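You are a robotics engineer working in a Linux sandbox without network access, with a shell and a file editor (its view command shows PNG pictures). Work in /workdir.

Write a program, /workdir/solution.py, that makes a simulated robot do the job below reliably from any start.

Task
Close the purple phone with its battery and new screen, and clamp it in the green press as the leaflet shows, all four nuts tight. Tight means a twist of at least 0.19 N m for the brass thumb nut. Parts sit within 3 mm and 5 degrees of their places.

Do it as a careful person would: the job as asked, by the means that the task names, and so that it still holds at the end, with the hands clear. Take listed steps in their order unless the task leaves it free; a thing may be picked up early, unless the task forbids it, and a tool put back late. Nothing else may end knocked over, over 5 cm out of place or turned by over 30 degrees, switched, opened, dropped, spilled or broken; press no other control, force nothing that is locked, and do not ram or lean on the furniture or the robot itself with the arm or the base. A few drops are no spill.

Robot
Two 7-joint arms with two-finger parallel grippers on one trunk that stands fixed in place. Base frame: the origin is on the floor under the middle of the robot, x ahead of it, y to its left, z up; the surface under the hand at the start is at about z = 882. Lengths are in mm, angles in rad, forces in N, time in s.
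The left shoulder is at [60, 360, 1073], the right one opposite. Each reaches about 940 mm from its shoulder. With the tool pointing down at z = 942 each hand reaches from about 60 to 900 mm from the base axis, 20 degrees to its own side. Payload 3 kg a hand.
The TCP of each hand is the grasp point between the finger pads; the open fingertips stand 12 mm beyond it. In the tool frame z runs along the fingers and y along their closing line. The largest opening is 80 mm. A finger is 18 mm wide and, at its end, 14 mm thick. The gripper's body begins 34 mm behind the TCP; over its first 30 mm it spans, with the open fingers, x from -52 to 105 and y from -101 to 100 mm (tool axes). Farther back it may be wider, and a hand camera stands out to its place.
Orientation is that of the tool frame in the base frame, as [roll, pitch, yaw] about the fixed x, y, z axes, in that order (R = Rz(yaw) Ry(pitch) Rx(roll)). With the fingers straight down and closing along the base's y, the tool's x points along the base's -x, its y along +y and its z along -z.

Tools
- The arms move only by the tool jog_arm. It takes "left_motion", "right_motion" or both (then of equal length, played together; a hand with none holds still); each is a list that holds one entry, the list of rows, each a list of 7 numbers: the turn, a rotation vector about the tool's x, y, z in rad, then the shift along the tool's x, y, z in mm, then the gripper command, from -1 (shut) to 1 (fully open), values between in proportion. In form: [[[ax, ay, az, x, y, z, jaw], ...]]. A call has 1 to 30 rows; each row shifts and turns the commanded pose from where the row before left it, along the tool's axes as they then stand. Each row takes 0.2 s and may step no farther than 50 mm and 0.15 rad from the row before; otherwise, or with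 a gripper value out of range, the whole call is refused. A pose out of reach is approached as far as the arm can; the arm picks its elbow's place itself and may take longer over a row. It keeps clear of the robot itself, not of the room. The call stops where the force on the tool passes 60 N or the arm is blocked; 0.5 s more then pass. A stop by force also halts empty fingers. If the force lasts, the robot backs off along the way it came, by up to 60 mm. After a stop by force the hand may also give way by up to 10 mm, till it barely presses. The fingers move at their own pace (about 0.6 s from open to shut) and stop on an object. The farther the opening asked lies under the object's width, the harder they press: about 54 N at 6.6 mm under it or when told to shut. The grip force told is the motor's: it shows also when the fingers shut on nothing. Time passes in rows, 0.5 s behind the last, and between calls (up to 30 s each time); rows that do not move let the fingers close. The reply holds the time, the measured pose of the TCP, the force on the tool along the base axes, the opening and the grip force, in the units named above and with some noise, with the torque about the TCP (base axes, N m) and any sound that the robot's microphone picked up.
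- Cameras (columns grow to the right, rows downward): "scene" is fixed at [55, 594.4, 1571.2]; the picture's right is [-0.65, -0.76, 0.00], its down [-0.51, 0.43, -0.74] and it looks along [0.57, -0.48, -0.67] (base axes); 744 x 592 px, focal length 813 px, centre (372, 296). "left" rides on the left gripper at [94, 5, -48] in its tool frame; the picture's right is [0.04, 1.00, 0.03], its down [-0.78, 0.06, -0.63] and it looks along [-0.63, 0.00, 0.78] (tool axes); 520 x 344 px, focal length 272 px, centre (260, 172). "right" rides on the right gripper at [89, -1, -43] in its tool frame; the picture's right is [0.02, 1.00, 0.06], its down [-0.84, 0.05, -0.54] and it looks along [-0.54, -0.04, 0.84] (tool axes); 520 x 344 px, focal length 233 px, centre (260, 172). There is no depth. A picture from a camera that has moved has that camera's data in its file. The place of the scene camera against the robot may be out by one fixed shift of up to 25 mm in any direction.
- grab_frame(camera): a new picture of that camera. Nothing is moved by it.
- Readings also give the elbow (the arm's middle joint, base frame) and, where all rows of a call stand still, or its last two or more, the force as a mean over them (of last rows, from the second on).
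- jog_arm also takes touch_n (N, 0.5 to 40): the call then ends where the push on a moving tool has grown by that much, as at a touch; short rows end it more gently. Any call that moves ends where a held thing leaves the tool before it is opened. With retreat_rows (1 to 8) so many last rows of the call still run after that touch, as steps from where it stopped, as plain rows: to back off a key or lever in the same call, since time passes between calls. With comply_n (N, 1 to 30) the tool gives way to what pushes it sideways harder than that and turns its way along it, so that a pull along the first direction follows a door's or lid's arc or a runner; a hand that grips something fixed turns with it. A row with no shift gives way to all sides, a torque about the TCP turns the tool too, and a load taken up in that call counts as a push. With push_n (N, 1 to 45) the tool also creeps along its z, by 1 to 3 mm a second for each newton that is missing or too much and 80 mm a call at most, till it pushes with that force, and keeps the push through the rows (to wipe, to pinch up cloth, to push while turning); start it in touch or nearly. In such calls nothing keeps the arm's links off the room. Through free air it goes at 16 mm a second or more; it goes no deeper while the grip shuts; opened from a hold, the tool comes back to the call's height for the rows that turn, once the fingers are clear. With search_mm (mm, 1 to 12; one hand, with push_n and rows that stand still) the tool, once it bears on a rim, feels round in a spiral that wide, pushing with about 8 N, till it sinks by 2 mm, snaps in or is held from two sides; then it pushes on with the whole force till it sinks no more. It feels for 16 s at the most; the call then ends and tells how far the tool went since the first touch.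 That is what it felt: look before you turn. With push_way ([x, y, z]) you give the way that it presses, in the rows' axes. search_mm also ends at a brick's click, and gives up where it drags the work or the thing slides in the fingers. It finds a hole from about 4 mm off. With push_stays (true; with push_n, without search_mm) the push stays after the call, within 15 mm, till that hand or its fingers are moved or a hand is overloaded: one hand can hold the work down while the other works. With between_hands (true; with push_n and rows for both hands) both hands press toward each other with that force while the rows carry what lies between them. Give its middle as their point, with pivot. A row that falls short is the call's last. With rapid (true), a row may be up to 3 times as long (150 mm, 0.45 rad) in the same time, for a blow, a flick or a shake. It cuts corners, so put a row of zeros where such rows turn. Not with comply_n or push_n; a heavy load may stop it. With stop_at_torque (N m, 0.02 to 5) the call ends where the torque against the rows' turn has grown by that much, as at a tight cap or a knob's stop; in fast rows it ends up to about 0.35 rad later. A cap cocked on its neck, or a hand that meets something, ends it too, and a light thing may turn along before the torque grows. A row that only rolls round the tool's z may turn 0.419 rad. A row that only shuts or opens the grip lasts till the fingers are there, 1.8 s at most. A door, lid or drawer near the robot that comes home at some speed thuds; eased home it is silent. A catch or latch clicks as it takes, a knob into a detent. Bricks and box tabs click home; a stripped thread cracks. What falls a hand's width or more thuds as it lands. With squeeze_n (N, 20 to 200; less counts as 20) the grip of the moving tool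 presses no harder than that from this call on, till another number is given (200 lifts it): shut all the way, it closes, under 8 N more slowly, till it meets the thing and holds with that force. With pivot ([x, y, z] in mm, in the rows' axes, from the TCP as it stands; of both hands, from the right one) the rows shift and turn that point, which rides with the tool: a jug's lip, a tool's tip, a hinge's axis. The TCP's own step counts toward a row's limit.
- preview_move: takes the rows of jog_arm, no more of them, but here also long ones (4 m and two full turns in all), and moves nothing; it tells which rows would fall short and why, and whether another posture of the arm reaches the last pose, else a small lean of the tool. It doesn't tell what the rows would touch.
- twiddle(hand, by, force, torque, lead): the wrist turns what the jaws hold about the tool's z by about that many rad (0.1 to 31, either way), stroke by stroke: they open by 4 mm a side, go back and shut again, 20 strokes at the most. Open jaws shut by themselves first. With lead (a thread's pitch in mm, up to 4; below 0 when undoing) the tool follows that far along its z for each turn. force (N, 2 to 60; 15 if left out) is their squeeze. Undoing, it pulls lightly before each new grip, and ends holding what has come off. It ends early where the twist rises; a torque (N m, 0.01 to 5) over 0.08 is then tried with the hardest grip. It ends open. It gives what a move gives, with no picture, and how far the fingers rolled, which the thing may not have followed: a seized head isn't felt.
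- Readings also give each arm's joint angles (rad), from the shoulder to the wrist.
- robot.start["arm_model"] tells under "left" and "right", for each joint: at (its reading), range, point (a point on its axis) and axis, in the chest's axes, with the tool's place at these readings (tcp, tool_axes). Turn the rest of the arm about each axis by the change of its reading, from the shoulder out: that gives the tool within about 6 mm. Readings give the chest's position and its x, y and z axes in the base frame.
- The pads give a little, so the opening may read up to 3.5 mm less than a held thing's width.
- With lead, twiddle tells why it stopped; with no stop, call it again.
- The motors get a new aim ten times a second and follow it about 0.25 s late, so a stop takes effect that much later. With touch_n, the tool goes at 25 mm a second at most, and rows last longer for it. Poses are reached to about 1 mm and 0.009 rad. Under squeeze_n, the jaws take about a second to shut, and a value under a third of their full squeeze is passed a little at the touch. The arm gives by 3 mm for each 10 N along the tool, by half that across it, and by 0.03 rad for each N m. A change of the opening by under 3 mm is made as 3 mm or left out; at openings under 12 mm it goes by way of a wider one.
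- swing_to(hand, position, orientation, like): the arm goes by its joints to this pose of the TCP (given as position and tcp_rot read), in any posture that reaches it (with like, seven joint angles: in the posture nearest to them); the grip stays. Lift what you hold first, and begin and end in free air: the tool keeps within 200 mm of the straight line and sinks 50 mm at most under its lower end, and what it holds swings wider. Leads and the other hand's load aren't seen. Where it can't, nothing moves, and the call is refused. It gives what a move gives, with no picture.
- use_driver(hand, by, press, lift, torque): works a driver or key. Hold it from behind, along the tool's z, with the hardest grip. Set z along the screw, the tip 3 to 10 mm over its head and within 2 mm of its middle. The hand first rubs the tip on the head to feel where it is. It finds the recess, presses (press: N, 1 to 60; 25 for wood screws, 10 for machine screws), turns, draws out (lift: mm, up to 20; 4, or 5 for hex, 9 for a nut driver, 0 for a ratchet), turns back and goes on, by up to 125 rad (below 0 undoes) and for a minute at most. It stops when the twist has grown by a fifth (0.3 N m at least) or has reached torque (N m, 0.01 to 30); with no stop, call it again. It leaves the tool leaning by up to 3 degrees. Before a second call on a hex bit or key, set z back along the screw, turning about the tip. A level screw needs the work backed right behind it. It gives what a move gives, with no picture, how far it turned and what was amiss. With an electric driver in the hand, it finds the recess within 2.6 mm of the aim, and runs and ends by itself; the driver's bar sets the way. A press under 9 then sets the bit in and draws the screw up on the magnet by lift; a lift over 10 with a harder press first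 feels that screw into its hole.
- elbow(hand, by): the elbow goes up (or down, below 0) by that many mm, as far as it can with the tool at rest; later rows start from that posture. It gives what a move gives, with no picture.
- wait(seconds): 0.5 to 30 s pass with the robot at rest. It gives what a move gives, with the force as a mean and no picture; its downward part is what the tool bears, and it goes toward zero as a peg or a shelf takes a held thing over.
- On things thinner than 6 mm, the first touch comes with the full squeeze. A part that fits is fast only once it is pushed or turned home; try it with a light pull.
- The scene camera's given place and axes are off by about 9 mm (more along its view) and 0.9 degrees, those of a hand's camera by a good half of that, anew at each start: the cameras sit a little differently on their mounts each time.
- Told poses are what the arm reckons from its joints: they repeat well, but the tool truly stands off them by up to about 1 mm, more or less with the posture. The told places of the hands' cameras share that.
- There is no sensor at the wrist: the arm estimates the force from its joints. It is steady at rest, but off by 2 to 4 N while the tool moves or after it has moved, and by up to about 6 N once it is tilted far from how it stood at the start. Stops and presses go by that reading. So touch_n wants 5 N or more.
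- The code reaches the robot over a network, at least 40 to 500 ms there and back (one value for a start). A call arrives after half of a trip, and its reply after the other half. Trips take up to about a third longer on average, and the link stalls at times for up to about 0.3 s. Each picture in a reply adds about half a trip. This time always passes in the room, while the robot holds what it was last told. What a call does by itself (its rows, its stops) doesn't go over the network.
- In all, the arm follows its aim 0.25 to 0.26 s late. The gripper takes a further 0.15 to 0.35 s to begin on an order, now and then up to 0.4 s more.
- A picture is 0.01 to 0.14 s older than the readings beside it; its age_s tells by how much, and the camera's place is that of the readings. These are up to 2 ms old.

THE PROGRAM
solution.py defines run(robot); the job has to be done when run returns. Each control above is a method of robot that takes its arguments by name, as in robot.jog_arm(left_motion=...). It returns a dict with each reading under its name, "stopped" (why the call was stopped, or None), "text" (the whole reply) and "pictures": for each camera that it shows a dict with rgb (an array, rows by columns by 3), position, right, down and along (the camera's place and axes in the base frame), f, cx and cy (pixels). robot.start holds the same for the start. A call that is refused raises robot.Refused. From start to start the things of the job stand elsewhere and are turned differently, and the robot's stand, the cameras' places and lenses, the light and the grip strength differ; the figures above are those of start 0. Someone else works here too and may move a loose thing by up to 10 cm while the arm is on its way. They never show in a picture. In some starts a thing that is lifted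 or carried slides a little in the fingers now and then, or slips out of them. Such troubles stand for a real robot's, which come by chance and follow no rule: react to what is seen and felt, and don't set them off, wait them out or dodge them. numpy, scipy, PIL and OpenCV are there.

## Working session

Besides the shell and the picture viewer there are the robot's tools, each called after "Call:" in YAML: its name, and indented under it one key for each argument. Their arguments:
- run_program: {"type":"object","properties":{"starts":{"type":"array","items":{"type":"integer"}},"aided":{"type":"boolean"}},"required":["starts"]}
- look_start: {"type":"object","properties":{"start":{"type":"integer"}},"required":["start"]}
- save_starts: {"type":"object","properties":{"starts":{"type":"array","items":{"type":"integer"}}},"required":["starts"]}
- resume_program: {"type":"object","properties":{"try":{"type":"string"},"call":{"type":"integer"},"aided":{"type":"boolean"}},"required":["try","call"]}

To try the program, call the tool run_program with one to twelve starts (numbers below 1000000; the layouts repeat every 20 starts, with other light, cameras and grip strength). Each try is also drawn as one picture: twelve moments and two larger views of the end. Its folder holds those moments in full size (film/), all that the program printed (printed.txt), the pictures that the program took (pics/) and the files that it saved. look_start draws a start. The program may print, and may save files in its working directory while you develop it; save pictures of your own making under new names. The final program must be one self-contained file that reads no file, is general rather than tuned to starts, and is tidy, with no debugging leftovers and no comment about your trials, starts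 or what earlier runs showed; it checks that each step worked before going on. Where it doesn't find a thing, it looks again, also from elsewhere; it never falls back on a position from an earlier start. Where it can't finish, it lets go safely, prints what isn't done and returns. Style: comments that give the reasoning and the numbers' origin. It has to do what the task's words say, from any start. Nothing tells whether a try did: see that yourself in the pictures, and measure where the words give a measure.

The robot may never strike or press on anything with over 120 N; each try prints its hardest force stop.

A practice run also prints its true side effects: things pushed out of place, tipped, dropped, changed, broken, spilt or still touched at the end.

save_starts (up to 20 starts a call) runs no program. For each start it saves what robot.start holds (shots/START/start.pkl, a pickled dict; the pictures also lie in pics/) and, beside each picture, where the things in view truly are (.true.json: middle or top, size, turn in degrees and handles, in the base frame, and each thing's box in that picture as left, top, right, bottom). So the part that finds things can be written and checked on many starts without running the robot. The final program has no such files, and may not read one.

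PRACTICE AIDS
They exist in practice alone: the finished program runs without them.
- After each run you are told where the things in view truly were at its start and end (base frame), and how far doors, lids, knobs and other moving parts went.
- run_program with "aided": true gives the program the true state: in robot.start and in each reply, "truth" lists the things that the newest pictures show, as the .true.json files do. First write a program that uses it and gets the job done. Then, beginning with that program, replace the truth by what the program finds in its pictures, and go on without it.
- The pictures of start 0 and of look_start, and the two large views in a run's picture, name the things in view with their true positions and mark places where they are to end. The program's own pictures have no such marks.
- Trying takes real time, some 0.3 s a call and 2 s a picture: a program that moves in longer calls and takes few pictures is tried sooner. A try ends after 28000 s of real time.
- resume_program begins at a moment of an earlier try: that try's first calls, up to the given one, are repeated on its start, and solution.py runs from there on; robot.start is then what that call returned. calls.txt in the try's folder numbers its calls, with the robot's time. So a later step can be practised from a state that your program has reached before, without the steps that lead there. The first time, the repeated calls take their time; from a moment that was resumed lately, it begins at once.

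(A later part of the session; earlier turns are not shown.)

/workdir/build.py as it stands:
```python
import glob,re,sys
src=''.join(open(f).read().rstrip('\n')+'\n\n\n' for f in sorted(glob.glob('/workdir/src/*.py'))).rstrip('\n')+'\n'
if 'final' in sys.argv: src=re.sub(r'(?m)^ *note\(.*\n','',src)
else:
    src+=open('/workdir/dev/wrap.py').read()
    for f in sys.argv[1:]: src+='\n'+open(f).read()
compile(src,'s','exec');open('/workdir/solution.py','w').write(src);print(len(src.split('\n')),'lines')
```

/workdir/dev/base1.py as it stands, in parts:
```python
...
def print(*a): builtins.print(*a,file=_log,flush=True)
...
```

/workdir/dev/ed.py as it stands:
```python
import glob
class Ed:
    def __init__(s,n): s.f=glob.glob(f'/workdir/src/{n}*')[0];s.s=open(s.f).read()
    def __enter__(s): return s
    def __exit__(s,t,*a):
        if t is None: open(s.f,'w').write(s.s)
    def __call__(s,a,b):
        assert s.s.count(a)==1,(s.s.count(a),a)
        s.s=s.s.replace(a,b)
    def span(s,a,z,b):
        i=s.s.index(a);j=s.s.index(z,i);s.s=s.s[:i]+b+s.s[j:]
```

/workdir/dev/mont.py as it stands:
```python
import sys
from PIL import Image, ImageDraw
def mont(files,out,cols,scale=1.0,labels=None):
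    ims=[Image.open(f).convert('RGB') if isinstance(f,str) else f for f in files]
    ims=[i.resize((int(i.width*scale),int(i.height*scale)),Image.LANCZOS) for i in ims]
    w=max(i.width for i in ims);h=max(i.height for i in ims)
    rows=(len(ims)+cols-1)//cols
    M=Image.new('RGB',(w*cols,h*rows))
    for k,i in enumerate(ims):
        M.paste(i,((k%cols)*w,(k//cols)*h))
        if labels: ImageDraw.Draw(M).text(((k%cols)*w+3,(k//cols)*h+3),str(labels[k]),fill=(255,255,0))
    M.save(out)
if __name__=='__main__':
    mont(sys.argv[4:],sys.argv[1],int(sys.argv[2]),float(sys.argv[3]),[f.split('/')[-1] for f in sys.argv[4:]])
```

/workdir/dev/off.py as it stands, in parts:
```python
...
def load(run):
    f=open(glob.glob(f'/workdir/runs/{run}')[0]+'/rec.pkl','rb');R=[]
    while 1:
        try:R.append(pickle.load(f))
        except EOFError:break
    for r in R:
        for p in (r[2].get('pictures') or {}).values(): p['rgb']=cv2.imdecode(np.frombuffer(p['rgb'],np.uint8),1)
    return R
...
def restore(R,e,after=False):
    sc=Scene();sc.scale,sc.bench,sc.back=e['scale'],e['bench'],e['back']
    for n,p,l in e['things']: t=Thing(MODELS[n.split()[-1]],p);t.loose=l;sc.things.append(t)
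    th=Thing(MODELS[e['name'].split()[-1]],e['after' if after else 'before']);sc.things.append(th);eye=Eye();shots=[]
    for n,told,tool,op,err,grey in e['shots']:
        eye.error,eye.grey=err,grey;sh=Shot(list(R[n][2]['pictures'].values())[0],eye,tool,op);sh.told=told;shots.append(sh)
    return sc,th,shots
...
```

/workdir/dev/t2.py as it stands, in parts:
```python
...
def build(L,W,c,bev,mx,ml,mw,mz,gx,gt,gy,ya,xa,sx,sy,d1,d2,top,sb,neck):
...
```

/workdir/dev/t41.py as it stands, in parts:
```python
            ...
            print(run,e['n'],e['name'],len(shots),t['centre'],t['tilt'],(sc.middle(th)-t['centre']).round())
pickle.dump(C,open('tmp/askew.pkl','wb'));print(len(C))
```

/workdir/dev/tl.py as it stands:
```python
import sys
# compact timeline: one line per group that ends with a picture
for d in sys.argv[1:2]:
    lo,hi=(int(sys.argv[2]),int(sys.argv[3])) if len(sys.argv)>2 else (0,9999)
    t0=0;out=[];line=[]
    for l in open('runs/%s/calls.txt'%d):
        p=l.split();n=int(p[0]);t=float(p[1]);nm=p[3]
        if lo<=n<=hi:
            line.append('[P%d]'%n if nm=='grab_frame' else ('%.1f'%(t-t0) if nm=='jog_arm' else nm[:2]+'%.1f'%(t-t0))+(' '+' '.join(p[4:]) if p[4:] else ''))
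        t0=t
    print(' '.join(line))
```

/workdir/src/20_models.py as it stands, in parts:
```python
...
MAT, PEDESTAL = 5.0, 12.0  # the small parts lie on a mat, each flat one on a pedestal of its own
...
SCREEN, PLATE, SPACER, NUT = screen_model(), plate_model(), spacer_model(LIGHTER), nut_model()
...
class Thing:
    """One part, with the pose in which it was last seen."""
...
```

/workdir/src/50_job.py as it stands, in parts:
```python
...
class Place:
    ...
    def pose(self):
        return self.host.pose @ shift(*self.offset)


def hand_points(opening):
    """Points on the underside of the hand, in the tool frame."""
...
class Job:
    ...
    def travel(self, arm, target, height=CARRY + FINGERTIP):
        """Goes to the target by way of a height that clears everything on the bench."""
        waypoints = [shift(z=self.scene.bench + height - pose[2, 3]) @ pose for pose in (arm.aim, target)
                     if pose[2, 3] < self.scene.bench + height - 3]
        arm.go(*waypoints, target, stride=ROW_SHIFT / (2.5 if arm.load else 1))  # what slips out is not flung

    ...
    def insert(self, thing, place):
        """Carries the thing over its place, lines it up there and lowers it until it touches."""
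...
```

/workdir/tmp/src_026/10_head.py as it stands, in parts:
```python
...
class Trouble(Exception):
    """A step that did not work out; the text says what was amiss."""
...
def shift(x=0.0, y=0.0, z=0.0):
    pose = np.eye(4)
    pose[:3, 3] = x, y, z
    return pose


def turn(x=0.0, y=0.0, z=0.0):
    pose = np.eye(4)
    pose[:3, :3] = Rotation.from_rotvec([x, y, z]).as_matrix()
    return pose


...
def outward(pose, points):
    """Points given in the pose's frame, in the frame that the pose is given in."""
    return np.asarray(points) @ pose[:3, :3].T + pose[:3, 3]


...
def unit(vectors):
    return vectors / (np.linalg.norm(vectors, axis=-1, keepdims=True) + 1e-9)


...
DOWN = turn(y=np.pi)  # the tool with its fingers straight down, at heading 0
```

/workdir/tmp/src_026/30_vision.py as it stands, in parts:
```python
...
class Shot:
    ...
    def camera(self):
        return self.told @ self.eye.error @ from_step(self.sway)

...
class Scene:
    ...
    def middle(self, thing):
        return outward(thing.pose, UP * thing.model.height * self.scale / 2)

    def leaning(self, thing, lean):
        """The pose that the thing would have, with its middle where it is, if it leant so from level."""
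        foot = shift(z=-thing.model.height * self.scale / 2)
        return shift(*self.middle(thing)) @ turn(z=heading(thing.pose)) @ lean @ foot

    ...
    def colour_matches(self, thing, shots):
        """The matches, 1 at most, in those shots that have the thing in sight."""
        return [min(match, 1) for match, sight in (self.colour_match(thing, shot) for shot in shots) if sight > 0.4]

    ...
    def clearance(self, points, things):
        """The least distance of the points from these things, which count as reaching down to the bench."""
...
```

```bash
cd /workdir && cp -r src tmp/src_037 && python - <<'E'
import sys;sys.path.insert(0,'dev')
from ed import Ed
with Ed(30) as r:
    r('''        if len(shots) > 1:
            leans = [turn(lean * np.cos(way), lean * np.sin(way)) for way in np.arange(8) * np.pi / 4
                     for lean in ((0.3,) if thing.model.symmetry else (0.7, 1.5))]
            starts = [self.leaning(thing, lean) for lean in [turn()] + leans + [DOWN] * (thing.model is NUT)]
''','''        if len(shots) > 1:
            leans = [turn(lean * np.cos(way), lean * np.sin(way)) for way in np.arange(8) * np.pi / 4
                     for lean in {NUT: (0.7, 1.5, 2.3), SPACER: (0.7, 1.5)}.get(thing.model, (0.3,))]
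            guess = self.triangulate(thing, shots)
            starts = [self.leaning(guess, lean) for lean in [turn()] + leans + [DOWN] * (thing.model is NUT)]
''')
    r('''    def measure(self, thing, shots''','''    def triangulate(self, thing, shots):
        """One shot leaves open how far along its line of sight the thing is; the colours in the others tell."""
        way = unit(self.middle(thing) - shots[0].camera[:3, 3])
        guesses = (Thing(thing.model, shift(*way * off) @ thing.pose) for off in sorted(range(-24, 25, 4), key=abs))
        return max(guesses, key=lambda guess: np.mean(self.colour_matches(guess, shots) + [0]))

    def measure(self, thing, shots''')
E
cat > dev/t42.py <<'E'
import sys,os;sys.path.insert(0,'dev')
from off import *
for c in pickle.load(open('tmp/askew.pkl','rb')):
    if sys.argv[1:] and not any(a in c['run']+c['t']['name'] for a in sys.argv[1:]): continue
    out=[]
    for off in (None,-15,15):
        sc,th,shots=restore(c['pics'],c['e']);t=c['t']
        if off is not None:
            th.pose=sc.leaning(th,turn());th.pose=shift(*np.subtract(t['centre'],sc.middle(th)))@th.pose
            th.pose=shift(*off*unit(sc.middle(th)-shots[0].camera[:3,3]))@th.pose
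        g=sc.triangulate(th,shots);t0=time.time()
        s=sc.measure(th,shots);out.append('tri %2.0f | %.2f tilt %3.0f err %4.1f %.1fs'%(np.linalg.norm(sc.middle(g)-t['centre']),s,np.degrees(np.arccos(th.pose[2,2])),np.linalg.norm(sc.middle(th)-t['centre']),time.time()-t0))
    print(c['run'],c['n'],t['name'].split()[-1],len(shots),t['tilt'],'  ||  '.join(out))
E
python dev/t42.py
```

```text
016_start129 217 nut 2 32 tri  1 | 0.88 tilt  35 err  1.3 0.1s  ||  tri 15 | 0.91 tilt  36 err  1.3 0.5s  ||  tri  1 | 0.92 tilt  39 err  2.8 0.5s
016_start129 219 nut 3 32 tri  1 | 0.89 tilt  37 err  1.5 0.1s  ||  tri 15 | 0.92 tilt  40 err  2.8 0.8s  ||  tri  1 | 0.91 tilt  36 err  1.5 0.8s
018_start100 66 pad 3 42 tri  4 | 0.33 tilt   0 err  4.5 0.4s  ||  tri 19 | 0.44 tilt   0 err 16.5 0.4s  ||  tri 15 | 0.63 tilt   0 err 18.1 0.4s
018_start100 66 pad 3 42 tri 16 | 0.44 tilt   0 err 16.5 0.4s  ||  tri 15 | 0.44 tilt   0 err 16.5 0.4s  ||  tri 15 | 0.63 tilt   0 err 18.1 0.4s
018_start100 66 pad 3 42 tri 41 | 0.25 tilt   0 err  2.3 0.4s  ||  tri 15 | 0.36 tilt   0 err 31.2 0.4s  ||  tri 11 | 0.71 tilt   0 err 29.9 0.4s
018_start100 66 pad 3 42 tri 15 | 0.08 tilt   0 err 19.0 0.4s  ||  tri 19 | 0.44 tilt   0 err 16.5 0.4s  ||  tri 15 | 0.63 tilt   0 err 18.1 0.4s
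018_start100 120 pad 2 40 tri  7 | 1.00 tilt  40 err  0.7 0.1s  ||  tri 15 | 1.00 tilt  40 err  0.8 0.3s  ||  tri  1 | 1.00 tilt  40 err  0.7 0.3s
018_start100 122 pad 3 40 tri  1 | 0.99 tilt  40 err  0.9 0.1s  ||  tri 15 | 0.99 tilt  40 err  0.9 0.5s  ||  tri  1 | 0.86 tilt   0 err 16.1 0.1s
018_start100 130 pad 2 40 tri  4 | 0.98 tilt  40 err  0.4 0.1s  ||  tri 15 | 0.98 tilt  40 err  0.4 0.3s  ||  tri  1 | 0.88 tilt   0 err 17.3 0.1s
018_start100 132 pad 3 40 tri  0 | 0.97 tilt  40 err  0.5 0.1s  ||  tri 15 | 0.97 tilt  40 err  0.5 0.5s  ||  tri  1 | 0.87 tilt   0 err 17.2 0.1s
018_start106 74 phone 2 16 tri  2 | 0.89 tilt  16 err  0.9 0.6s  ||  tri 19 | 0.89 tilt  16 err  0.9 0.6s  ||  tri 11 | 0.89 tilt  16 err  0.9 0.6s
018_start106 76 phone 3 16 tri  5 | 0.92 tilt  16 err  0.9 0.2s  ||  tri 19 | 0.92 tilt  16 err  0.9 0.9s  ||  tri  7 | 0.92 tilt  16 err  0.9 0.8s
018_start106 84 phone 2 16 tri  5 | 0.92 tilt  16 err  1.1 0.1s  ||  tri 19 | 0.92 tilt  16 err  1.1 0.6s  ||  tri 11 | 0.92 tilt  16 err  1.1 0.5s
018_start106 86 phone 3 16 tri  5 | 0.94 tilt  16 err  1.0 0.2s  ||  tri 19 | 0.94 tilt  16 err  1.0 0.8s  ||  tri  7 | 0.94 tilt  16 err  1.0 0.8s
018_start122 162 pad 2 14 tri  2 | 1.00 tilt  14 err  1.5 0.2s  ||  tri 15 | 1.00 tilt  14 err  1.5 0.2s  ||  tri  5 | 1.00 tilt  14 err  1.5 0.2s
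018_start122 164 pad 3 14 tri  2 | 1.00 tilt  13 err  1.4 0.1s  ||  tri 15 | 1.00 tilt  13 err  1.4 0.3s  ||  tri  5 | 1.00 tilt  13 err  1.4 0.3s
018_start122 172 pad 2 14 tri  1 | 1.00 tilt  14 err  1.5 0.0s  ||  tri 15 | 1.00 tilt  14 err  1.5 0.2s  ||  tri  5 | 1.00 tilt  14 err  1.5 0.2s
018_start122 174 pad 3 14 tri  1 | 1.00 tilt  13 err  1.5 0.1s  ||  tri 15 | 1.00 tilt  13 err  1.5 0.3s  ||  tri  5 | 0.99 tilt  13 err  1.5 0.3s
018_start129 150 screen 2 6 tri  5 | 0.77 tilt   0 err  1.9 0.1s  ||  tri 15 | 0.91 tilt   6 err  0.5 0.4s  ||  tri  3 | 0.78 tilt   0 err  2.0 0.1s
018_start129 152 screen 3 6 tri  2 | 0.89 tilt   6 err  0.6 0.5s  ||  tri 15 | 0.89 tilt   6 err  0.6 0.5s  ||  tri  3 | 0.89 tilt   6 err  0.6 0.6s
018_start129 154 screen 4 6 tri  1 | 0.88 tilt   6 err  0.5 0.2s  ||  tri 15 | 0.73 tilt   7 err  9.0 0.7s  ||  tri  3 | 0.88 tilt   6 err  0.5 0.7s
018_start129 162 screen 2 6 tri  1 | 0.71 tilt   8 err  8.7 0.4s  ||  tri 15 | 0.86 tilt   6 err  0.4 0.4s  ||  tri  3 | 0.72 tilt   0 err  2.1 0.4s
019_start129 223 nut 2 32 tri  3 | 0.88 tilt  29 err  1.5 0.5s  ||  tri 15 | 0.88 tilt  28 err  1.8 0.5s  ||  tri 15 | 0.88 tilt  30 err  1.2 0.5s
019_start129 225 nut 3 32 tri  2 | 0.86 tilt  34 err  0.7 0.1s  ||  tri 15 | 0.86 tilt  34 err  0.7 0.7s  ||  tri  1 | 0.86 tilt  34 err  0.8 0.7s
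023_start125 93 battery 2 15 tri  5 | 0.87 tilt  15 err  1.4 0.4s  ||  tri 15 | 0.87 tilt  15 err  1.3 0.4s  ||  tri  3 | 0.87 tilt  15 err  1.4 0.4s
023_start125 95 battery 3 15 tri  1 | 0.89 tilt  15 err  1.4 0.2s  ||  tri 15 | 0.89 tilt  15 err  1.4 0.6s  ||  tri  3 | 0.89 tilt  15 err  1.4 0.7s
023_start149 217 nut 2 42 tri  3 | 0.95 tilt  34 err  1.4 0.5s  ||  tri 15 | 0.93 tilt  29 err  1.6 0.5s  ||  tri 11 | 0.93 tilt  30 err  1.5 0.5s
023_start149 219 nut 3 42 tri  1 | 0.96 tilt  36 err  1.5 0.1s  ||  tri 15 | 0.97 tilt  36 err  1.5 0.7s  ||  tri  7 | 0.97 tilt  36 err  1.5 0.7s
025_start152 180 battery 3 7 tri  5 | 0.95 tilt   8 err  1.2 0.4s  ||  tri 15 | 0.81 tilt   9 err  4.3 0.4s  ||  tri  1 | 0.95 tilt   8 err  1.2 0.4s
025_start152 184 battery 2 7 tri  1 | 0.99 tilt   7 err  0.6 0.1s  ||  tri 15 | 0.99 tilt   7 err  0.7 0.4s  ||  tri  7 | 0.99 tilt   7 err  0.6 0.4s
025_start152 186 battery 3 7 tri  1 | 0.99 tilt   7 err  0.6 0.2s  ||  tri 15 | 0.99 tilt   7 err  0.6 0.7s  ||  tri  3 | 0.99 tilt   7 err  0.6 0.6s
025_start152 194 battery 2 7 tri  1 | 1.00 tilt   7 err  0.3 0.1s  ||  tri 15 | 0.79 tilt   0 err  1.2 0.1s  ||  tri  3 | 1.00 tilt   7 err  0.3 0.4s
025_start152 196 battery 3 7 tri  0 | 1.00 tilt   7 err  0.4 0.2s  ||  tri 15 | 0.76 tilt   0 err  1.8 0.2s  ||  tri  3 | 1.00 tilt   7 err  0.4 0.6s
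037_start156 231 nut 2 129 tri  7 | 0.89 tilt 130 err  1.3 0.6s  ||  tri 15 | 0.89 tilt 130 err  1.3 0.6s  ||  tri 15 | 0.90 tilt 130 err  1.6 0.5s
037_start156 237 nut 2 129 tri 13 | 0.85 tilt 130 err  0.9 0.6s  ||  tri 15 | 0.86 tilt 129 err  1.0 0.6s  ||  tri 15 | 0.85 tilt 130 err  0.8 0.5s
037_start156 243 nut 2 129 tri 11 | 0.87 tilt 130 err  0.9 0.5s  ||  tri 15 | 0.87 tilt 130 err  0.6 0.6s  ||  tri 15 | 0.87 tilt 130 err  0.9 0.5s
037_start156 261 nut 2 129 tri 12 | 0.86 tilt 129 err  0.5 0.5s  ||  tri 15 | 0.85 tilt 129 err  0.5 0.6s  ||  tri 15 | 0.86 tilt 129 err  0.6 0.5s
```

```bash
cd /workdir && cp tmp/src_037/30_vision.py src/30_vision.py && python - <<'E'
import sys;sys.path.insert(0,'dev')
from ed import Ed
with Ed(30) as r:
    r('''for lean in ((0.3,) if thing.model.symmetry else (0.7, 1.5))]''','''for lean in {NUT: (0.7, 1.5, 2.3), SPACER: (0.7, 1.5)}.get(thing.model, (0.3, 0.65))]''')
E
sed -i 's/g=sc.triangulate(th,shots)/g=Thing(th.model,th.pose)/' dev/t42.py; python dev/t42.py 037 018_start100 | cut -c1-190; ls runs/034_start213 runs/035_start213; ls runs/034_start213/pics | grep png | tail -40 | tr '\n' ' '; python dev/tl.py 034_start213 95 135; cat dev/mont.py
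```

```text
018_start100 66 pad 3 42 tri  4 | 0.33 tilt   0 err  4.5 0.6s  ||  tri 15 | 0.44 tilt   0 err 16.5 0.6s  ||  tri 15 | 0.63 tilt   0 err 18.1 0.6s
018_start100 66 pad 3 42 tri 16 | 0.44 tilt   0 err 16.5 0.6s  ||  tri 15 | 0.44 tilt   0 err 16.5 0.6s  ||  tri 15 | 0.63 tilt   0 err 18.1 0.6s
018_start100 66 pad 3 42 tri 20 | 0.25 tilt   0 err  2.3 0.5s  ||  tri 15 | 0.36 tilt   0 err 31.2 0.5s  ||  tri 15 | 0.71 tilt   0 err 29.9 0.5s
018_start100 66 pad 3 42 tri 21 | 0.08 tilt   0 err 19.0 0.6s  ||  tri 15 | 0.44 tilt   0 err 16.5 0.6s  ||  tri 15 | 0.63 tilt   0 err 18.1 0.6s
018_start100 120 pad 2 40 tri  2 | 1.00 tilt  40 err  0.7 0.0s  ||  tri 15 | 1.00 tilt  40 err  0.8 0.4s  ||  tri 15 | 1.00 tilt  40 err  0.7 0.4s
018_start100 122 pad 3 40 tri  1 | 0.99 tilt  40 err  0.9 0.0s  ||  tri 15 | 0.99 tilt  40 err  0.9 0.6s  ||  tri 15 | 0.86 tilt   0 err 16.1 0.0s
018_start100 130 pad 2 40 tri  1 | 0.98 tilt  40 err  0.4 0.0s  ||  tri 15 | 0.98 tilt  40 err  0.4 0.4s  ||  tri 15 | 0.88 tilt   0 err 17.3 0.0s
018_start100 132 pad 3 40 tri  0 | 0.97 tilt  40 err  0.5 0.0s  ||  tri 15 | 0.97 tilt  40 err  0.5 0.6s  ||  tri 15 | 0.87 tilt   0 err 17.2 0.0s
037_start156 231 nut 2 129 tri 13 | 0.89 tilt 130 err  1.4 0.5s  ||  tri 15 | 0.89 tilt 130 err  1.3 0.5s  ||  tri 15 | 0.90 tilt 130 err  1.6 0.5s
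037_start156 237 nut 2 129 tri 17 | 0.85 tilt 130 err  0.8 0.5s  ||  tri 15 | 0.86 tilt 129 err  1.0 0.5s  ||  tri 15 | 0.85 tilt 130 err  0.8 0.5s
037_start156 243 nut 2 129 tri 14 | 0.87 tilt 130 err  0.9 0.5s  ||  tri 15 | 0.87 tilt 130 err  0.6 0.5s  ||  tri 15 | 0.87 tilt 130 err  0.9 0.5s
037_start156 261 nut 2 129 tri 16 | 0.85 tilt 129 err  0.5 0.5s  ||  tri 15 | 0.85 tilt 129 err  0.5 0.5s  ||  tri 15 | 0.86 tilt 129 err  0.6 0.5s
runs/034_start213:
calls.txt
film
film.png
pics
printed.txt
solution.py

runs/035_start213:
calls.txt
film
film.png
log.txt
pics
printed.txt
rec.pkl
snap.pkl
solution.py
169_right.png 171_right.png 174_right.png 176_right.png 178_right.png 181_right.png 183_right.png 185_right.png 187_right.png 189_right.png 192_right.png 194_right.png 196_right.png 199_right.png 201_right.png 203_right.png 205_right.png 207_right.png 209_right.png 212_right.png 214_right.png 216_right.png 218_right.png 221_right.png 223_right.png 225_right.png 227_right.png 229_right.png 231_right.png 234_right.png 236_right.png 238_right.png 240_right.png 242_right.png 245_right.png 247_right.png 249_right.png 251_right.png 253_right.png 255_right.png [P95] 2.1 [P97] 2.9 [P99] 2.2 [P101] 2.2 [P103] 2.4 [P105] 2.2 [P107] 3.2 [P109] 2.1 [P111] 6.8 [P113] 2.1 [P115] 2.8 [P117] 2.0 [P119] 2.2 [P121] 2.5 [P123] 2.3 [P125] 3.3 [P127] 2.1 [P129] 6.6 [P131] 2.1 [P133] 2.9 [P135]
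import sys
from PIL import Image, ImageDraw
def mont(files,out,cols,scale=1.0,labels=None):
    ims=[Image.open(f).convert('RGB') if isinstance(f,str) else f for f in files]
    ims=[i.resize((int(i.width*scale),int(i.height*scale)),Image.LANCZOS) for i in ims]
    w=max(i.width for i in ims);h=max(i.height for i in ims)
    rows=(len(ims)+cols-1)//cols
    M=Image.new('RGB',(w*cols,h*rows))
    for k,i in enumerate(ims):
        M.paste(i,((k%cols)*w,(k//cols)*h))
        if labels: ImageDraw.Draw(M).text(((k%cols)*w+3,(k//cols)*h+3),str(labels[k]),fill=(255,255,0))
    M.save(out)
if __name__=='__main__':
    mont(sys.argv[4:],sys.argv[1],int(sys.argv[2]),float(sys.argv[3]),[f.split('/')[-1] for f in sys.argv[4:]])
```

```bash
cd /workdir && python dev/tl.py 034_start213 70 112; ls runs/034_start213/pics | grep png | tr '\n' ' ' | cut -c400-1200; cat runs/035_start213/printed.txt | head; head -5 runs/035_start213/calls.txt; tail -3 runs/035_start213/calls.txt; cat runs/034_start213/pics/169_right.json
```

```text
[P70] 1.7 [P72] 2.5 1.7 1.3 6.3 [P77] 1.9 [P79] 2.1 1.7 1.3 5.6 [P84] 1.7 [P86] 1.7 [P88] 2.5 1.7 1.3 3.1 1.1 1.6 [P95] 2.1 [P97] 2.9 [P99] 2.2 [P101] 2.2 [P103] 2.4 [P105] 2.2 [P107] 3.2 [P109] 2.1 [P111] 6.8
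6_right.png 088_right.png 095_right.png 097_right.png 103_right.png 106_right.png 108_right.png 116_right.png 119_right.png 121_right.png 123_right.png 126_right.png 128_right.png 130_right.png 133_right.png 135_right.png 138_right.png 140_right.png 142_right.png 144_right.png 147_right.png 149_right.png 151_right.png 153_right.png 156_right.png 158_right.png 160_right.png 163_right.png 165_right.png 167_right.png 169_right.png 171_right.png 174_right.png 176_right.png 178_right.png 181_right.png 183_right.png 185_right.png 187_right.png 189_right.png 192_right.png 194_right.png 196_right.png 199_right.png 201_right.png 203_right.png 205_right.png 207_right.png 209_right.png 212_right.png 214_right.png 216_right.png 218_right.png 221_right.png 223_right.png 225_right.png 227_right.png 229_r
The phone is closed and clamped, all four nuts are tight.
1 1.5 s jog_arm
2 1.7 s grab_frame
3 3.7 s jog_arm
4 3.9 s grab_frame
5 5.7 s jog_arm
551 938.4 s jog_arm
552 941.5 s jog_arm
553 947.2 s swing_to
{"position": [461.8, 11.0, 1123.5], "right": [0.0535, 0.995, 0.085], "down": [0.9094, -0.0837, 0.4074], "along": [0.4125, 0.0555, -0.9093], "f": 278.9, "cx": 260.0, "cy": 172.0, "age_s": 0.038}
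```

```bash
cd /workdir && rm -f tmp/a.png; python - <<'E'
import sys;sys.path.insert(0,'dev')
from mont import mont
from PIL import Image
n=[106,116,119,121,123,126]
mont([Image.open(f'runs/034_start213/pics/{i:03d}_right.png').convert('RGB').rotate(180) for i in n],'tmp/a.png',3,0.95,n)
E
```

```text
(no output)
```

View /workdir/tmp/a.png

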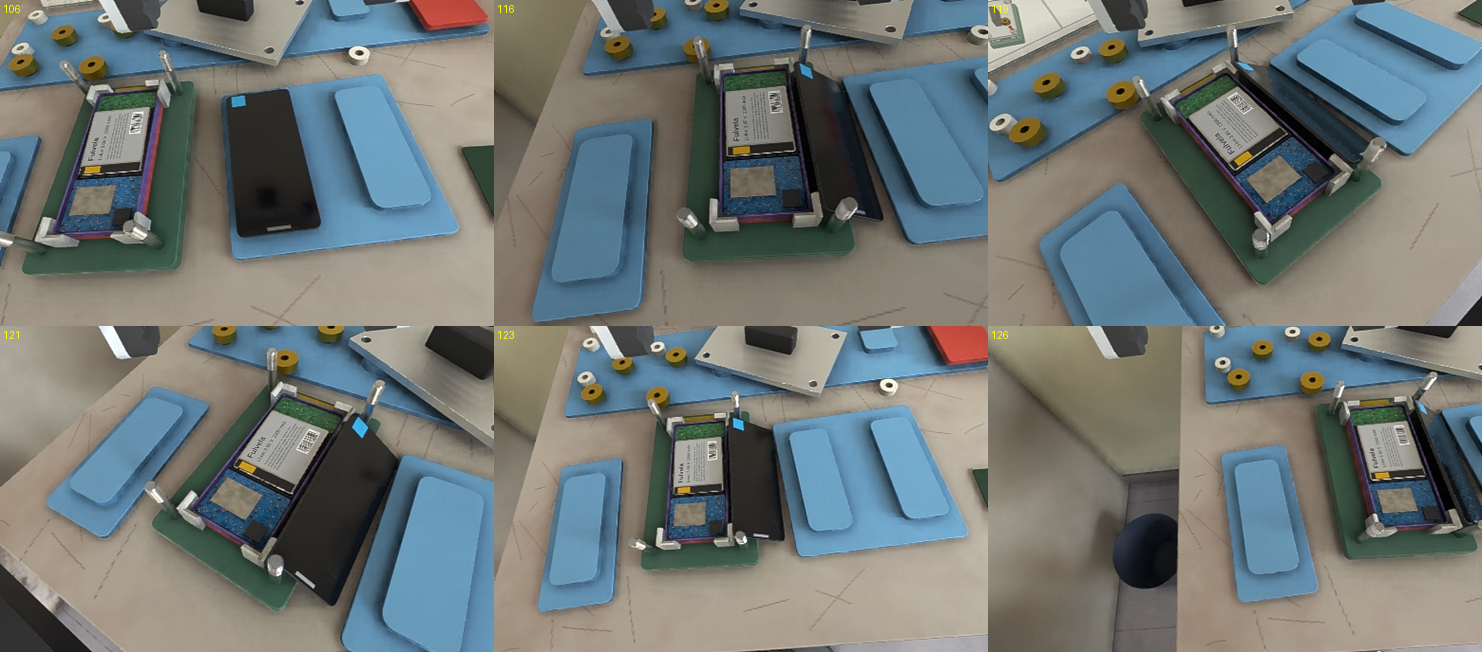

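```bash
cd /workdir && cat runs/018_start100/printed.txt; awk '{n=$1; sub(/^\./,"",n)} n+0>=118 && n+0<=146' runs/018_start100/log.txt | grep -v "confirm\|refit" | cut -c1-200 | head -50
```

```text
Not done, the phone is not clamped: a pad could not be put in: the fingers met something beside the pad.
.119 147   go right <482.0 60.4 1033.1 h12.8 t0.0> [-0.4 0.1 -0.1] [0.3 2.0 -2.2]
120 147   grasp <470.3 120.4 914.1 h12.7 t39.7> clear -11.98 room 241.83 merit -20.99
.121 150   go right <475.7 96.7 943.4 h12.7 t39.7> [-0.3 0.1 -0.2] [0.9 0.4 -0.9]
122 150   lies [1.0, 0.99, 0.97] <487.9 132.8 904.6 h12.8 t39.9> TRUE 488 131 885 h13 t40
.123 152   STOP stopped in row 6 (right hand): the force on the tool changed by as much as was asked; the commanded pose now lies on the row's line, as far along as t
123 152   short 22.87 [-0.2 2.4 -22.9 7.2 -2.4 -1.0] [-0.6 2.3 1.3]
123 152 TROUBLE the fingers met something beside the pad
.124 153   go right <473.5 106.1 986.8 h12.8 t39.9> [0.2 -0.0 0.6] [0.2 0.8 3.0]
.125 154   go right <466.3 177.0 1018.5 h12.8 t0.0> [-0.4 0.3 0.0] [-1.7 3.0 1.8]
126 154   press True 0.89 [0.1 -0.0 -0.0 0.0 0.0 -0.5] <477.3 179.5 882.8 h12.8 t0.1> TRUE 477 179 882 h13 t0
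126 154 ADD pad
.127 156   go right <482.2 131.5 1035.1 h12.8 t0.0> [0.3 -0.3 -0.3] [1.5 -4.0 1.3]
.129 157   go right <482.2 61.5 1035.1 h12.8 t0.0> [0.6 0.3 0.9] [1.5 -4.0 1.3]
130 157   grasp <489.7 126.0 914.7 h12.8 t39.9> clear -12.83 room 223.37 merit -25.83
.131 159   go right <495.1 102.2 943.8 h12.8 t39.9> [-0.5 -0.4 0.2] [-2.3 -2.1 0.1]
132 159   lies [0.99, 0.97, 0.94] <487.7 133.8 905.2 h12.8 t40.1> TRUE 488 132 886 h13 t40
.133 161   STOP stopped in row 6 (right hand): the force on the tool changed by as much as was asked; the commanded pose now lies on the row's line, as far along as t
133 161   short 22.32 [0.4 1.7 -22.3 5.2 -4.0 -0.6] [-0.6 0.8 1.6]
133 161 TROUBLE the fingers met something beside the pad
.134 163   go right <492.8 111.7 986.8 h12.8 t40.1> [0.6 0.6 1.1] [-1.8 3.1 -1.3]
.135 166   go right <380.0 -380.0 1202.8 h-0.0 t0.0> [0.4 0.5 0.6] [-3.7 0.0 -1.5]
.136 167   swing right [-0.1 -0.8 -0.0 2.4 -0.0 1.5 -0.1] [-0.4 -0.1 -0.0 2.0 2.0 0.0]
136 167 END cpu 13.05
```

```bash
cd /workdir && python - <<'E'
import sys;sys.path.insert(0,'dev')
from ed import Ed
with Ed(50) as r:
    r('''            clearance = scene.clearance(points, others)
''','''            clearance = min(scene.clearance(points, others), points[:, 2].min() - scene.bench + 6)
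''')
    r('''            self.travel(arm, thing.pose @ thing.grasp @ shift(z=-38))
''','''            hover = thing.pose @ thing.grasp @ shift(z=-38)
            if outward(hover, hand_points(arm.opening))[:, 2].min() < scene.bench + 2 * PEDESTAL:
                raise Trouble(f"the {thing.model.name} leans too steeply to be taken")
            self.travel(arm, hover)
''')
E
cat > dev/x_res.py <<'E'

RES = ("RUNNAME", CALLNO)
class _Replay:
    def __init__(s, real):
        f = open("/workdir/runs/%s/rec.pkl" % RES[0], "rb"); s.R = [_pk.load(f) for _ in range(RES[1] + 1)]
        for r in s.R:
            for p in (r[2].get("pictures") or {}).values(): p["rgb"] = cv2.imdecode(np.frombuffer(p["rgb"], np.uint8), 1)
        s.real, s.start, s.Refused, s.i = real, s.R[0][2], real.Refused, 0
    def __getattr__(s, name):
        def call(**k):
            s.i += 1
            if s.i < len(s.R):
                assert s.R[s.i][0] == name, (s.i, name); return s.R[s.i][2]
            return getattr(s.real, name)(**k)
        return call
_run2 = run
def run(robot): _run2(_Replay(robot))
E
cat > dev/res.sh <<'E'
#!/bin/bash
cd /workdir; sed "s/RUNNAME/$1/; s/CALLNO/$2/" dev/x_res.py > tmp/x_res.py; python build.py tmp/x_res.py ${@:3}
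E
bash dev/res.sh 037_start156 214; sed -n 210,216p runs/037_start156/calls.txt; python dev/t31.py 037_start215 037_start213 037_start205 | cut -c1-130
```

```text
1650 lines
210 319.1 s jog_arm
211 320.4 s jog_arm
212 322.8 s jog_arm
213 323.9 s jog_arm
214 325.6 s jog_arm
215 325.8 s grab_frame
216 327.1 s jog_arm
037_start215 65.8
(0, 0) 459 S tw 0.03 g0.32 [-6, -5, 4, 2, 1] rel 23 pl 0 [ 2. -2. 14.] dz -0.1
(0, 0) 550 S tw 0.26 g0.24 [1, 10, 38, 11, 12] rel 9 pl 0 [ 1. -1. 13.] dz -0.1
(0, 0) 555 S tw 0.30 g0.33 [12, -20, 33, 3, 3] rel 6 pl 0 [ 1.  0. 12.] dz -0.5
(0, 0) 560 S tw 0.39 g0.18 [3, 18, 46, 7, 7] rel 4 pl 0 [ 3. -1. 12.] dz -0.1
(0, 1) 420 S tw 0.35 g0.33 [1, -3, 19, -16, -16] rel 27 pl 0 [ 3.  0. 14.] dz -0.2
(0, 1) 497 S tw 0.06 g0.33 [16, 13, -3, -9, -9] rel 5 pl 0 [ 3.  1. 11.] dz -0.2
(0, 1) 502 S tw 0.17 g0.33 [-9, -27, 34, 12, 17] rel 4 pl 0 [ 3. -3. 13.] dz -0.1
(0, 1) 507 S tw 0.43 g0.33 [17, -13, 49, 6, 6] rel 4 pl 2 [ 2.  2. 14.] dz -0.3
(1, 0) 396 S tw 0.01 g0.33 [-10, -13, 12, 18, 11] rel 52 pl 0 [-0.  4. 14.] dz -0.2
(1, 0) 471 S tw 0.29 g0.33 [7, -4, 54, 24, 25] rel 7 pl 0 [-2. -5. 18.] dz 0.0
(1, 0) 476 - tw 0.32 g0.30 [25, 28, 25, -4, -7] rel 11 pl 0 [-1. -0. 17.] dz -0.1
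(1, 0) 480 S tw 0.24 g0.33 [-7, -13, 34, 7, 10] rel 3 pl 1 [ 1. -1. 14.] dz 0.0
(1, 0) 485 S tw 0.48 g0.20 [10, 23, 49, -6, 1] rel 3 pl 1 [1. 4. 9.] dz -0.1
(1, 1) 518 S tw 0.31 g0.23 [-4, 6, 30, -2, -1] rel 9 pl -1 [-4. -2. 19.] dz -0.1
(1, 1) 523 S tw 0.28 g0.25 [-1, 7, 22, 3, -6] rel 5 pl 0 [ 1. -4. 15.] dz -0.1
(1, 1) 528 S tw 0.20 g0.33 [-6, -11, 10, -11, -10] rel 3 pl 1 [-3. -3. 18.] dz 0.0
(1, 1) 533 S tw 0.07 g0.15 [-10, 24, 13, 5, 6] rel 3 pl 1 [ 1. -0. 16.] dz -0.1
(1, 1) 538 S tw 0.37 g0.33 [6, 0, 46, -1, 9] rel 4 pl 1 [ 1.  4. 14.] dz -0.1
037_start213 58.3
(0, 0) 437 S tw 0.18 g0.33 [-3, -5, 22, 6, 4] rel 5 pl 0 [-2.  2. 19.] dz -1.2
(0, 0) 442 S tw 0.23 g0.29 [4, 8, 34, 14, 11] rel 6 pl 0 [-0.  1. 20.] dz -0.2
(0, 0) 447 S tw 0.28 g0.23 [11, 21, 43, 18, 15] rel 5 pl 0 [-4.  1. 20.] dz -0.2
(0, 0) 452 S tw 0.21 g0.27 [15, 21, 36, 14, 15] rel 3 pl 0 [-4.  3. 21.] dz -0.1
(0, 0) 457 S tw 0.22 g0.15 [15, 33, 36, 10, 14] rel 6 pl 0 [-4.  2. 21.] dz -0.2
(0, 0) 462 S tw 0.29 g0.25 [14, 22, 59, 25, 30] rel 5 pl 0 [-3.  3. 22.] dz -0.3
(0, 0) 484 S tw 0.37 g0.33 [10, 6, 48, 15, 11] rel 3 pl 0 [-6.  5. 25.] dz -0.8
(0, 1) 391 S tw 0.12 g0.25 [9, 17, 24, 12, 12] rel 14 pl 0 [-1.  2. 16.] dz -0.4
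(0, 1) 396 - tw 0.32 g0.33 [12, 8, 29, -5, -3] rel 12 pl 0 [ 1.  1. 18.] dz -0.2
(0, 1) 400 S tw 0.27 g0.31 [-3, -1, 25, -2, -2] rel 5 pl 0 [-3.  3. 17.] dz 0.1
(0, 1) 405 S tw 0.21 g0.17 [-2, 14, 43, 16, 22] rel 5 pl 0 [-1.  3. 16.] dz -0.2
(0, 1) 410 S tw 0.27 g0.19 [22, 36, 39, 12, 12] rel 5 pl 0 [-3.  1. 17.] dz -0.4
(0, 1) 415 S tw 0.30 g0.33 [12, 12, 37, 7, 7] rel 5 pl 0 [ 0.  2. 17.] dz -0.4
(0, 1) 473 S tw 0.37 g0.23 [20, 30, 48, 13, 11] rel 15 pl 0 [-2. -2. 16.] dz -0.2
(1, 0) 380 S tw 0.48 g0.25 [19, 27, 72, 23, 24] rel 2 pl 4 [ 1.  4. 16.] dz -0.3
(1, 1) 426 S tw 0.55 g0.33 [-13, -22, 50, -13, -5] rel 2 pl 1 [ 1. -0. 15.] dz -0.6
037_start205 52.9
(0, 0) 448 S tw 0.05 g0.33 [-8, -8, 12, 7, 7] rel 17 pl 0 [ 1.  2. 13.] dz 0.0
(0, 0) 515 - tw 0.59 g0.33 [4, -8, 48, -6, -11] rel 10 pl 0 [-3.  3. 14.] dz -0.4
(0, 1) 488 S tw 0.59 g0.15 [5, 34, 58, -4, -1] rel 4 pl 0 [-0.  2. 15.] dz 0.0
(1, 0) 420 S tw 0.23 g0.33 [1, -3, 27, 2, 4] rel 58 pl 1 [ 0. -3. 14.] dz -0.5
(1, 0) 429 S tw 0.41 g0.33 [4, -12, 48, 6, 7] rel 4 pl 0 [ 0. -2. 13.] dz -0.1
(1, 0) 499 S tw 0.24 g0.33 [7, -8, 25, 5, 1] rel 3 pl 1 [ 0. -4. 16.] dz 0.0
(1, 0) 504 S tw 0.33 g0.25 [1, 9, 39, 5, 6] rel 3 pl 1 [ 2.  0. 11.] dz -0.1
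(1, 1) 467 S tw 0.20 g0.23 [-5, 5, 23, 4, 3] rel 6 pl 0 [-1.  2. 11.] dz 0.0
(1, 1) 472 S tw 0.36 g0.24 [3, 12, 45, 12, 9] rel 5 pl 0 [ 1. -0. 12.] dz -0.1
(1, 1) 477 S tw 0.17 g0.33 [9, -4, 18, 1, 1] rel 6 pl 0 [-1.  1. 12.] dz -0.1
(1, 1) 525 S tw 0.45 g0.33 [2, -24, 52, 8, 7] rel 10 pl 1 [-1. -5. 16.] dz -0.5
```

Call:
resume_program:
  try: "037_start156"
  call: 214
  aided: true

```text
start 156: the program ran to its end; ended at 1134 s after 444 calls; force stops 0; side effects: none; picture: runs/038_start156/film.png
truly, at the start (base frame, mm): green screen press middle [340.0, 151.0, 914.0], turned 14.0 degrees; red press pad middle [404.0, -81.0, 900.0], turned 15.0 degrees; open purple phone middle [332.0, 269.0, 900.0], turned 8.0 degrees; pouch battery middle [588.0, -44.0, 898.0], turned 14.0 degrees; replacement screen middle [381.0, 6.0, 898.0], turned 15.0 degrees; red press pad middle [608.0, -125.0, 899.0], turned 14.0 degrees; pressure plate middle [554.0, 88.0, 913.0], turned -76.0 degrees; nylon spacer middle [540.0, 308.0, 893.0], turned 51.0 degrees; nylon spacer middle [563.0, 274.0, 893.0], turned 16.0 degrees; nylon spacer middle [466.0, 212.0, 893.0], turned 23.0 degrees; nylon spacer middle [475.0, 311.0, 893.0], turned -83.0 degrees; brass thumb nut middle [512.0, 254.0, 896.0], turned 104.0 degrees; brass thumb nut middle [524.0, 206.0, 896.0], turned 104.0 degrees; brass thumb nut middle [555.0, 237.0, 896.0], turned -156.0 degrees; brass thumb nut middle [456.0, 257.0, 896.0], turned 168.0 degrees; phone mat middle [332.0, 269.0, 890.0], turned -82.0 degrees
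truly, at the end (base frame, mm): green screen press middle [341.0, 159.0, 914.0], turned 1.0 degrees; red press pad middle [342.0, 158.0, 901.0], turned 1.0 degrees; pressure plate middle [340.0, 158.0, 939.0], turned -180.0 degrees; nylon spacer middle [411.0, 201.0, 935.0], turned -122.0 degrees; nylon spacer middle [270.0, 115.0, 933.0], turned -20.0 degrees; nylon spacer middle [268.0, 200.0, 932.0], turned 158.0 degrees; nylon spacer middle [413.0, 116.0, 935.0], turned 75.0 degrees; brass thumb nut middle [270.0, 115.0, 944.0], turned -101.0 degrees; brass thumb nut middle [413.0, 117.0, 946.0], turned 109.0 degrees; brass thumb nut middle [412.0, 203.0, 946.0], turned 46.0 degrees; brass thumb nut middle [269.0, 201.0, 944.0], turned 18.0 degrees; bath lid middle [619.0, -367.0, 999.0], turned to -0.0 degrees (shut 0.0, open 105.0); bath run key middle [541.0, -451.0, 936.0], slid to -0.0 (shut 0.0, open 2.0); corroded circuit board middle [389.0, -303.0, 885.0], turned 160.0 degrees; ultrasonic cleaning bath middle [594.0, -374.0, 939.0], turned -76.0 degrees; corroded circuit board middle [401.0, -193.0, 885.0], turned 167.0 degrees
truly, parts that move: bath lid turns from 0 (shut) to 105 (open) degrees: -0 at the start, -0 to -0 on the way, -0 at the end; bath run key slides from 0 (shut) to 2 (open) mm: -0 at the start, -0 to -0 on the way, -0 at the end
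The phone is closed and clamped, all four nuts are tight.
```

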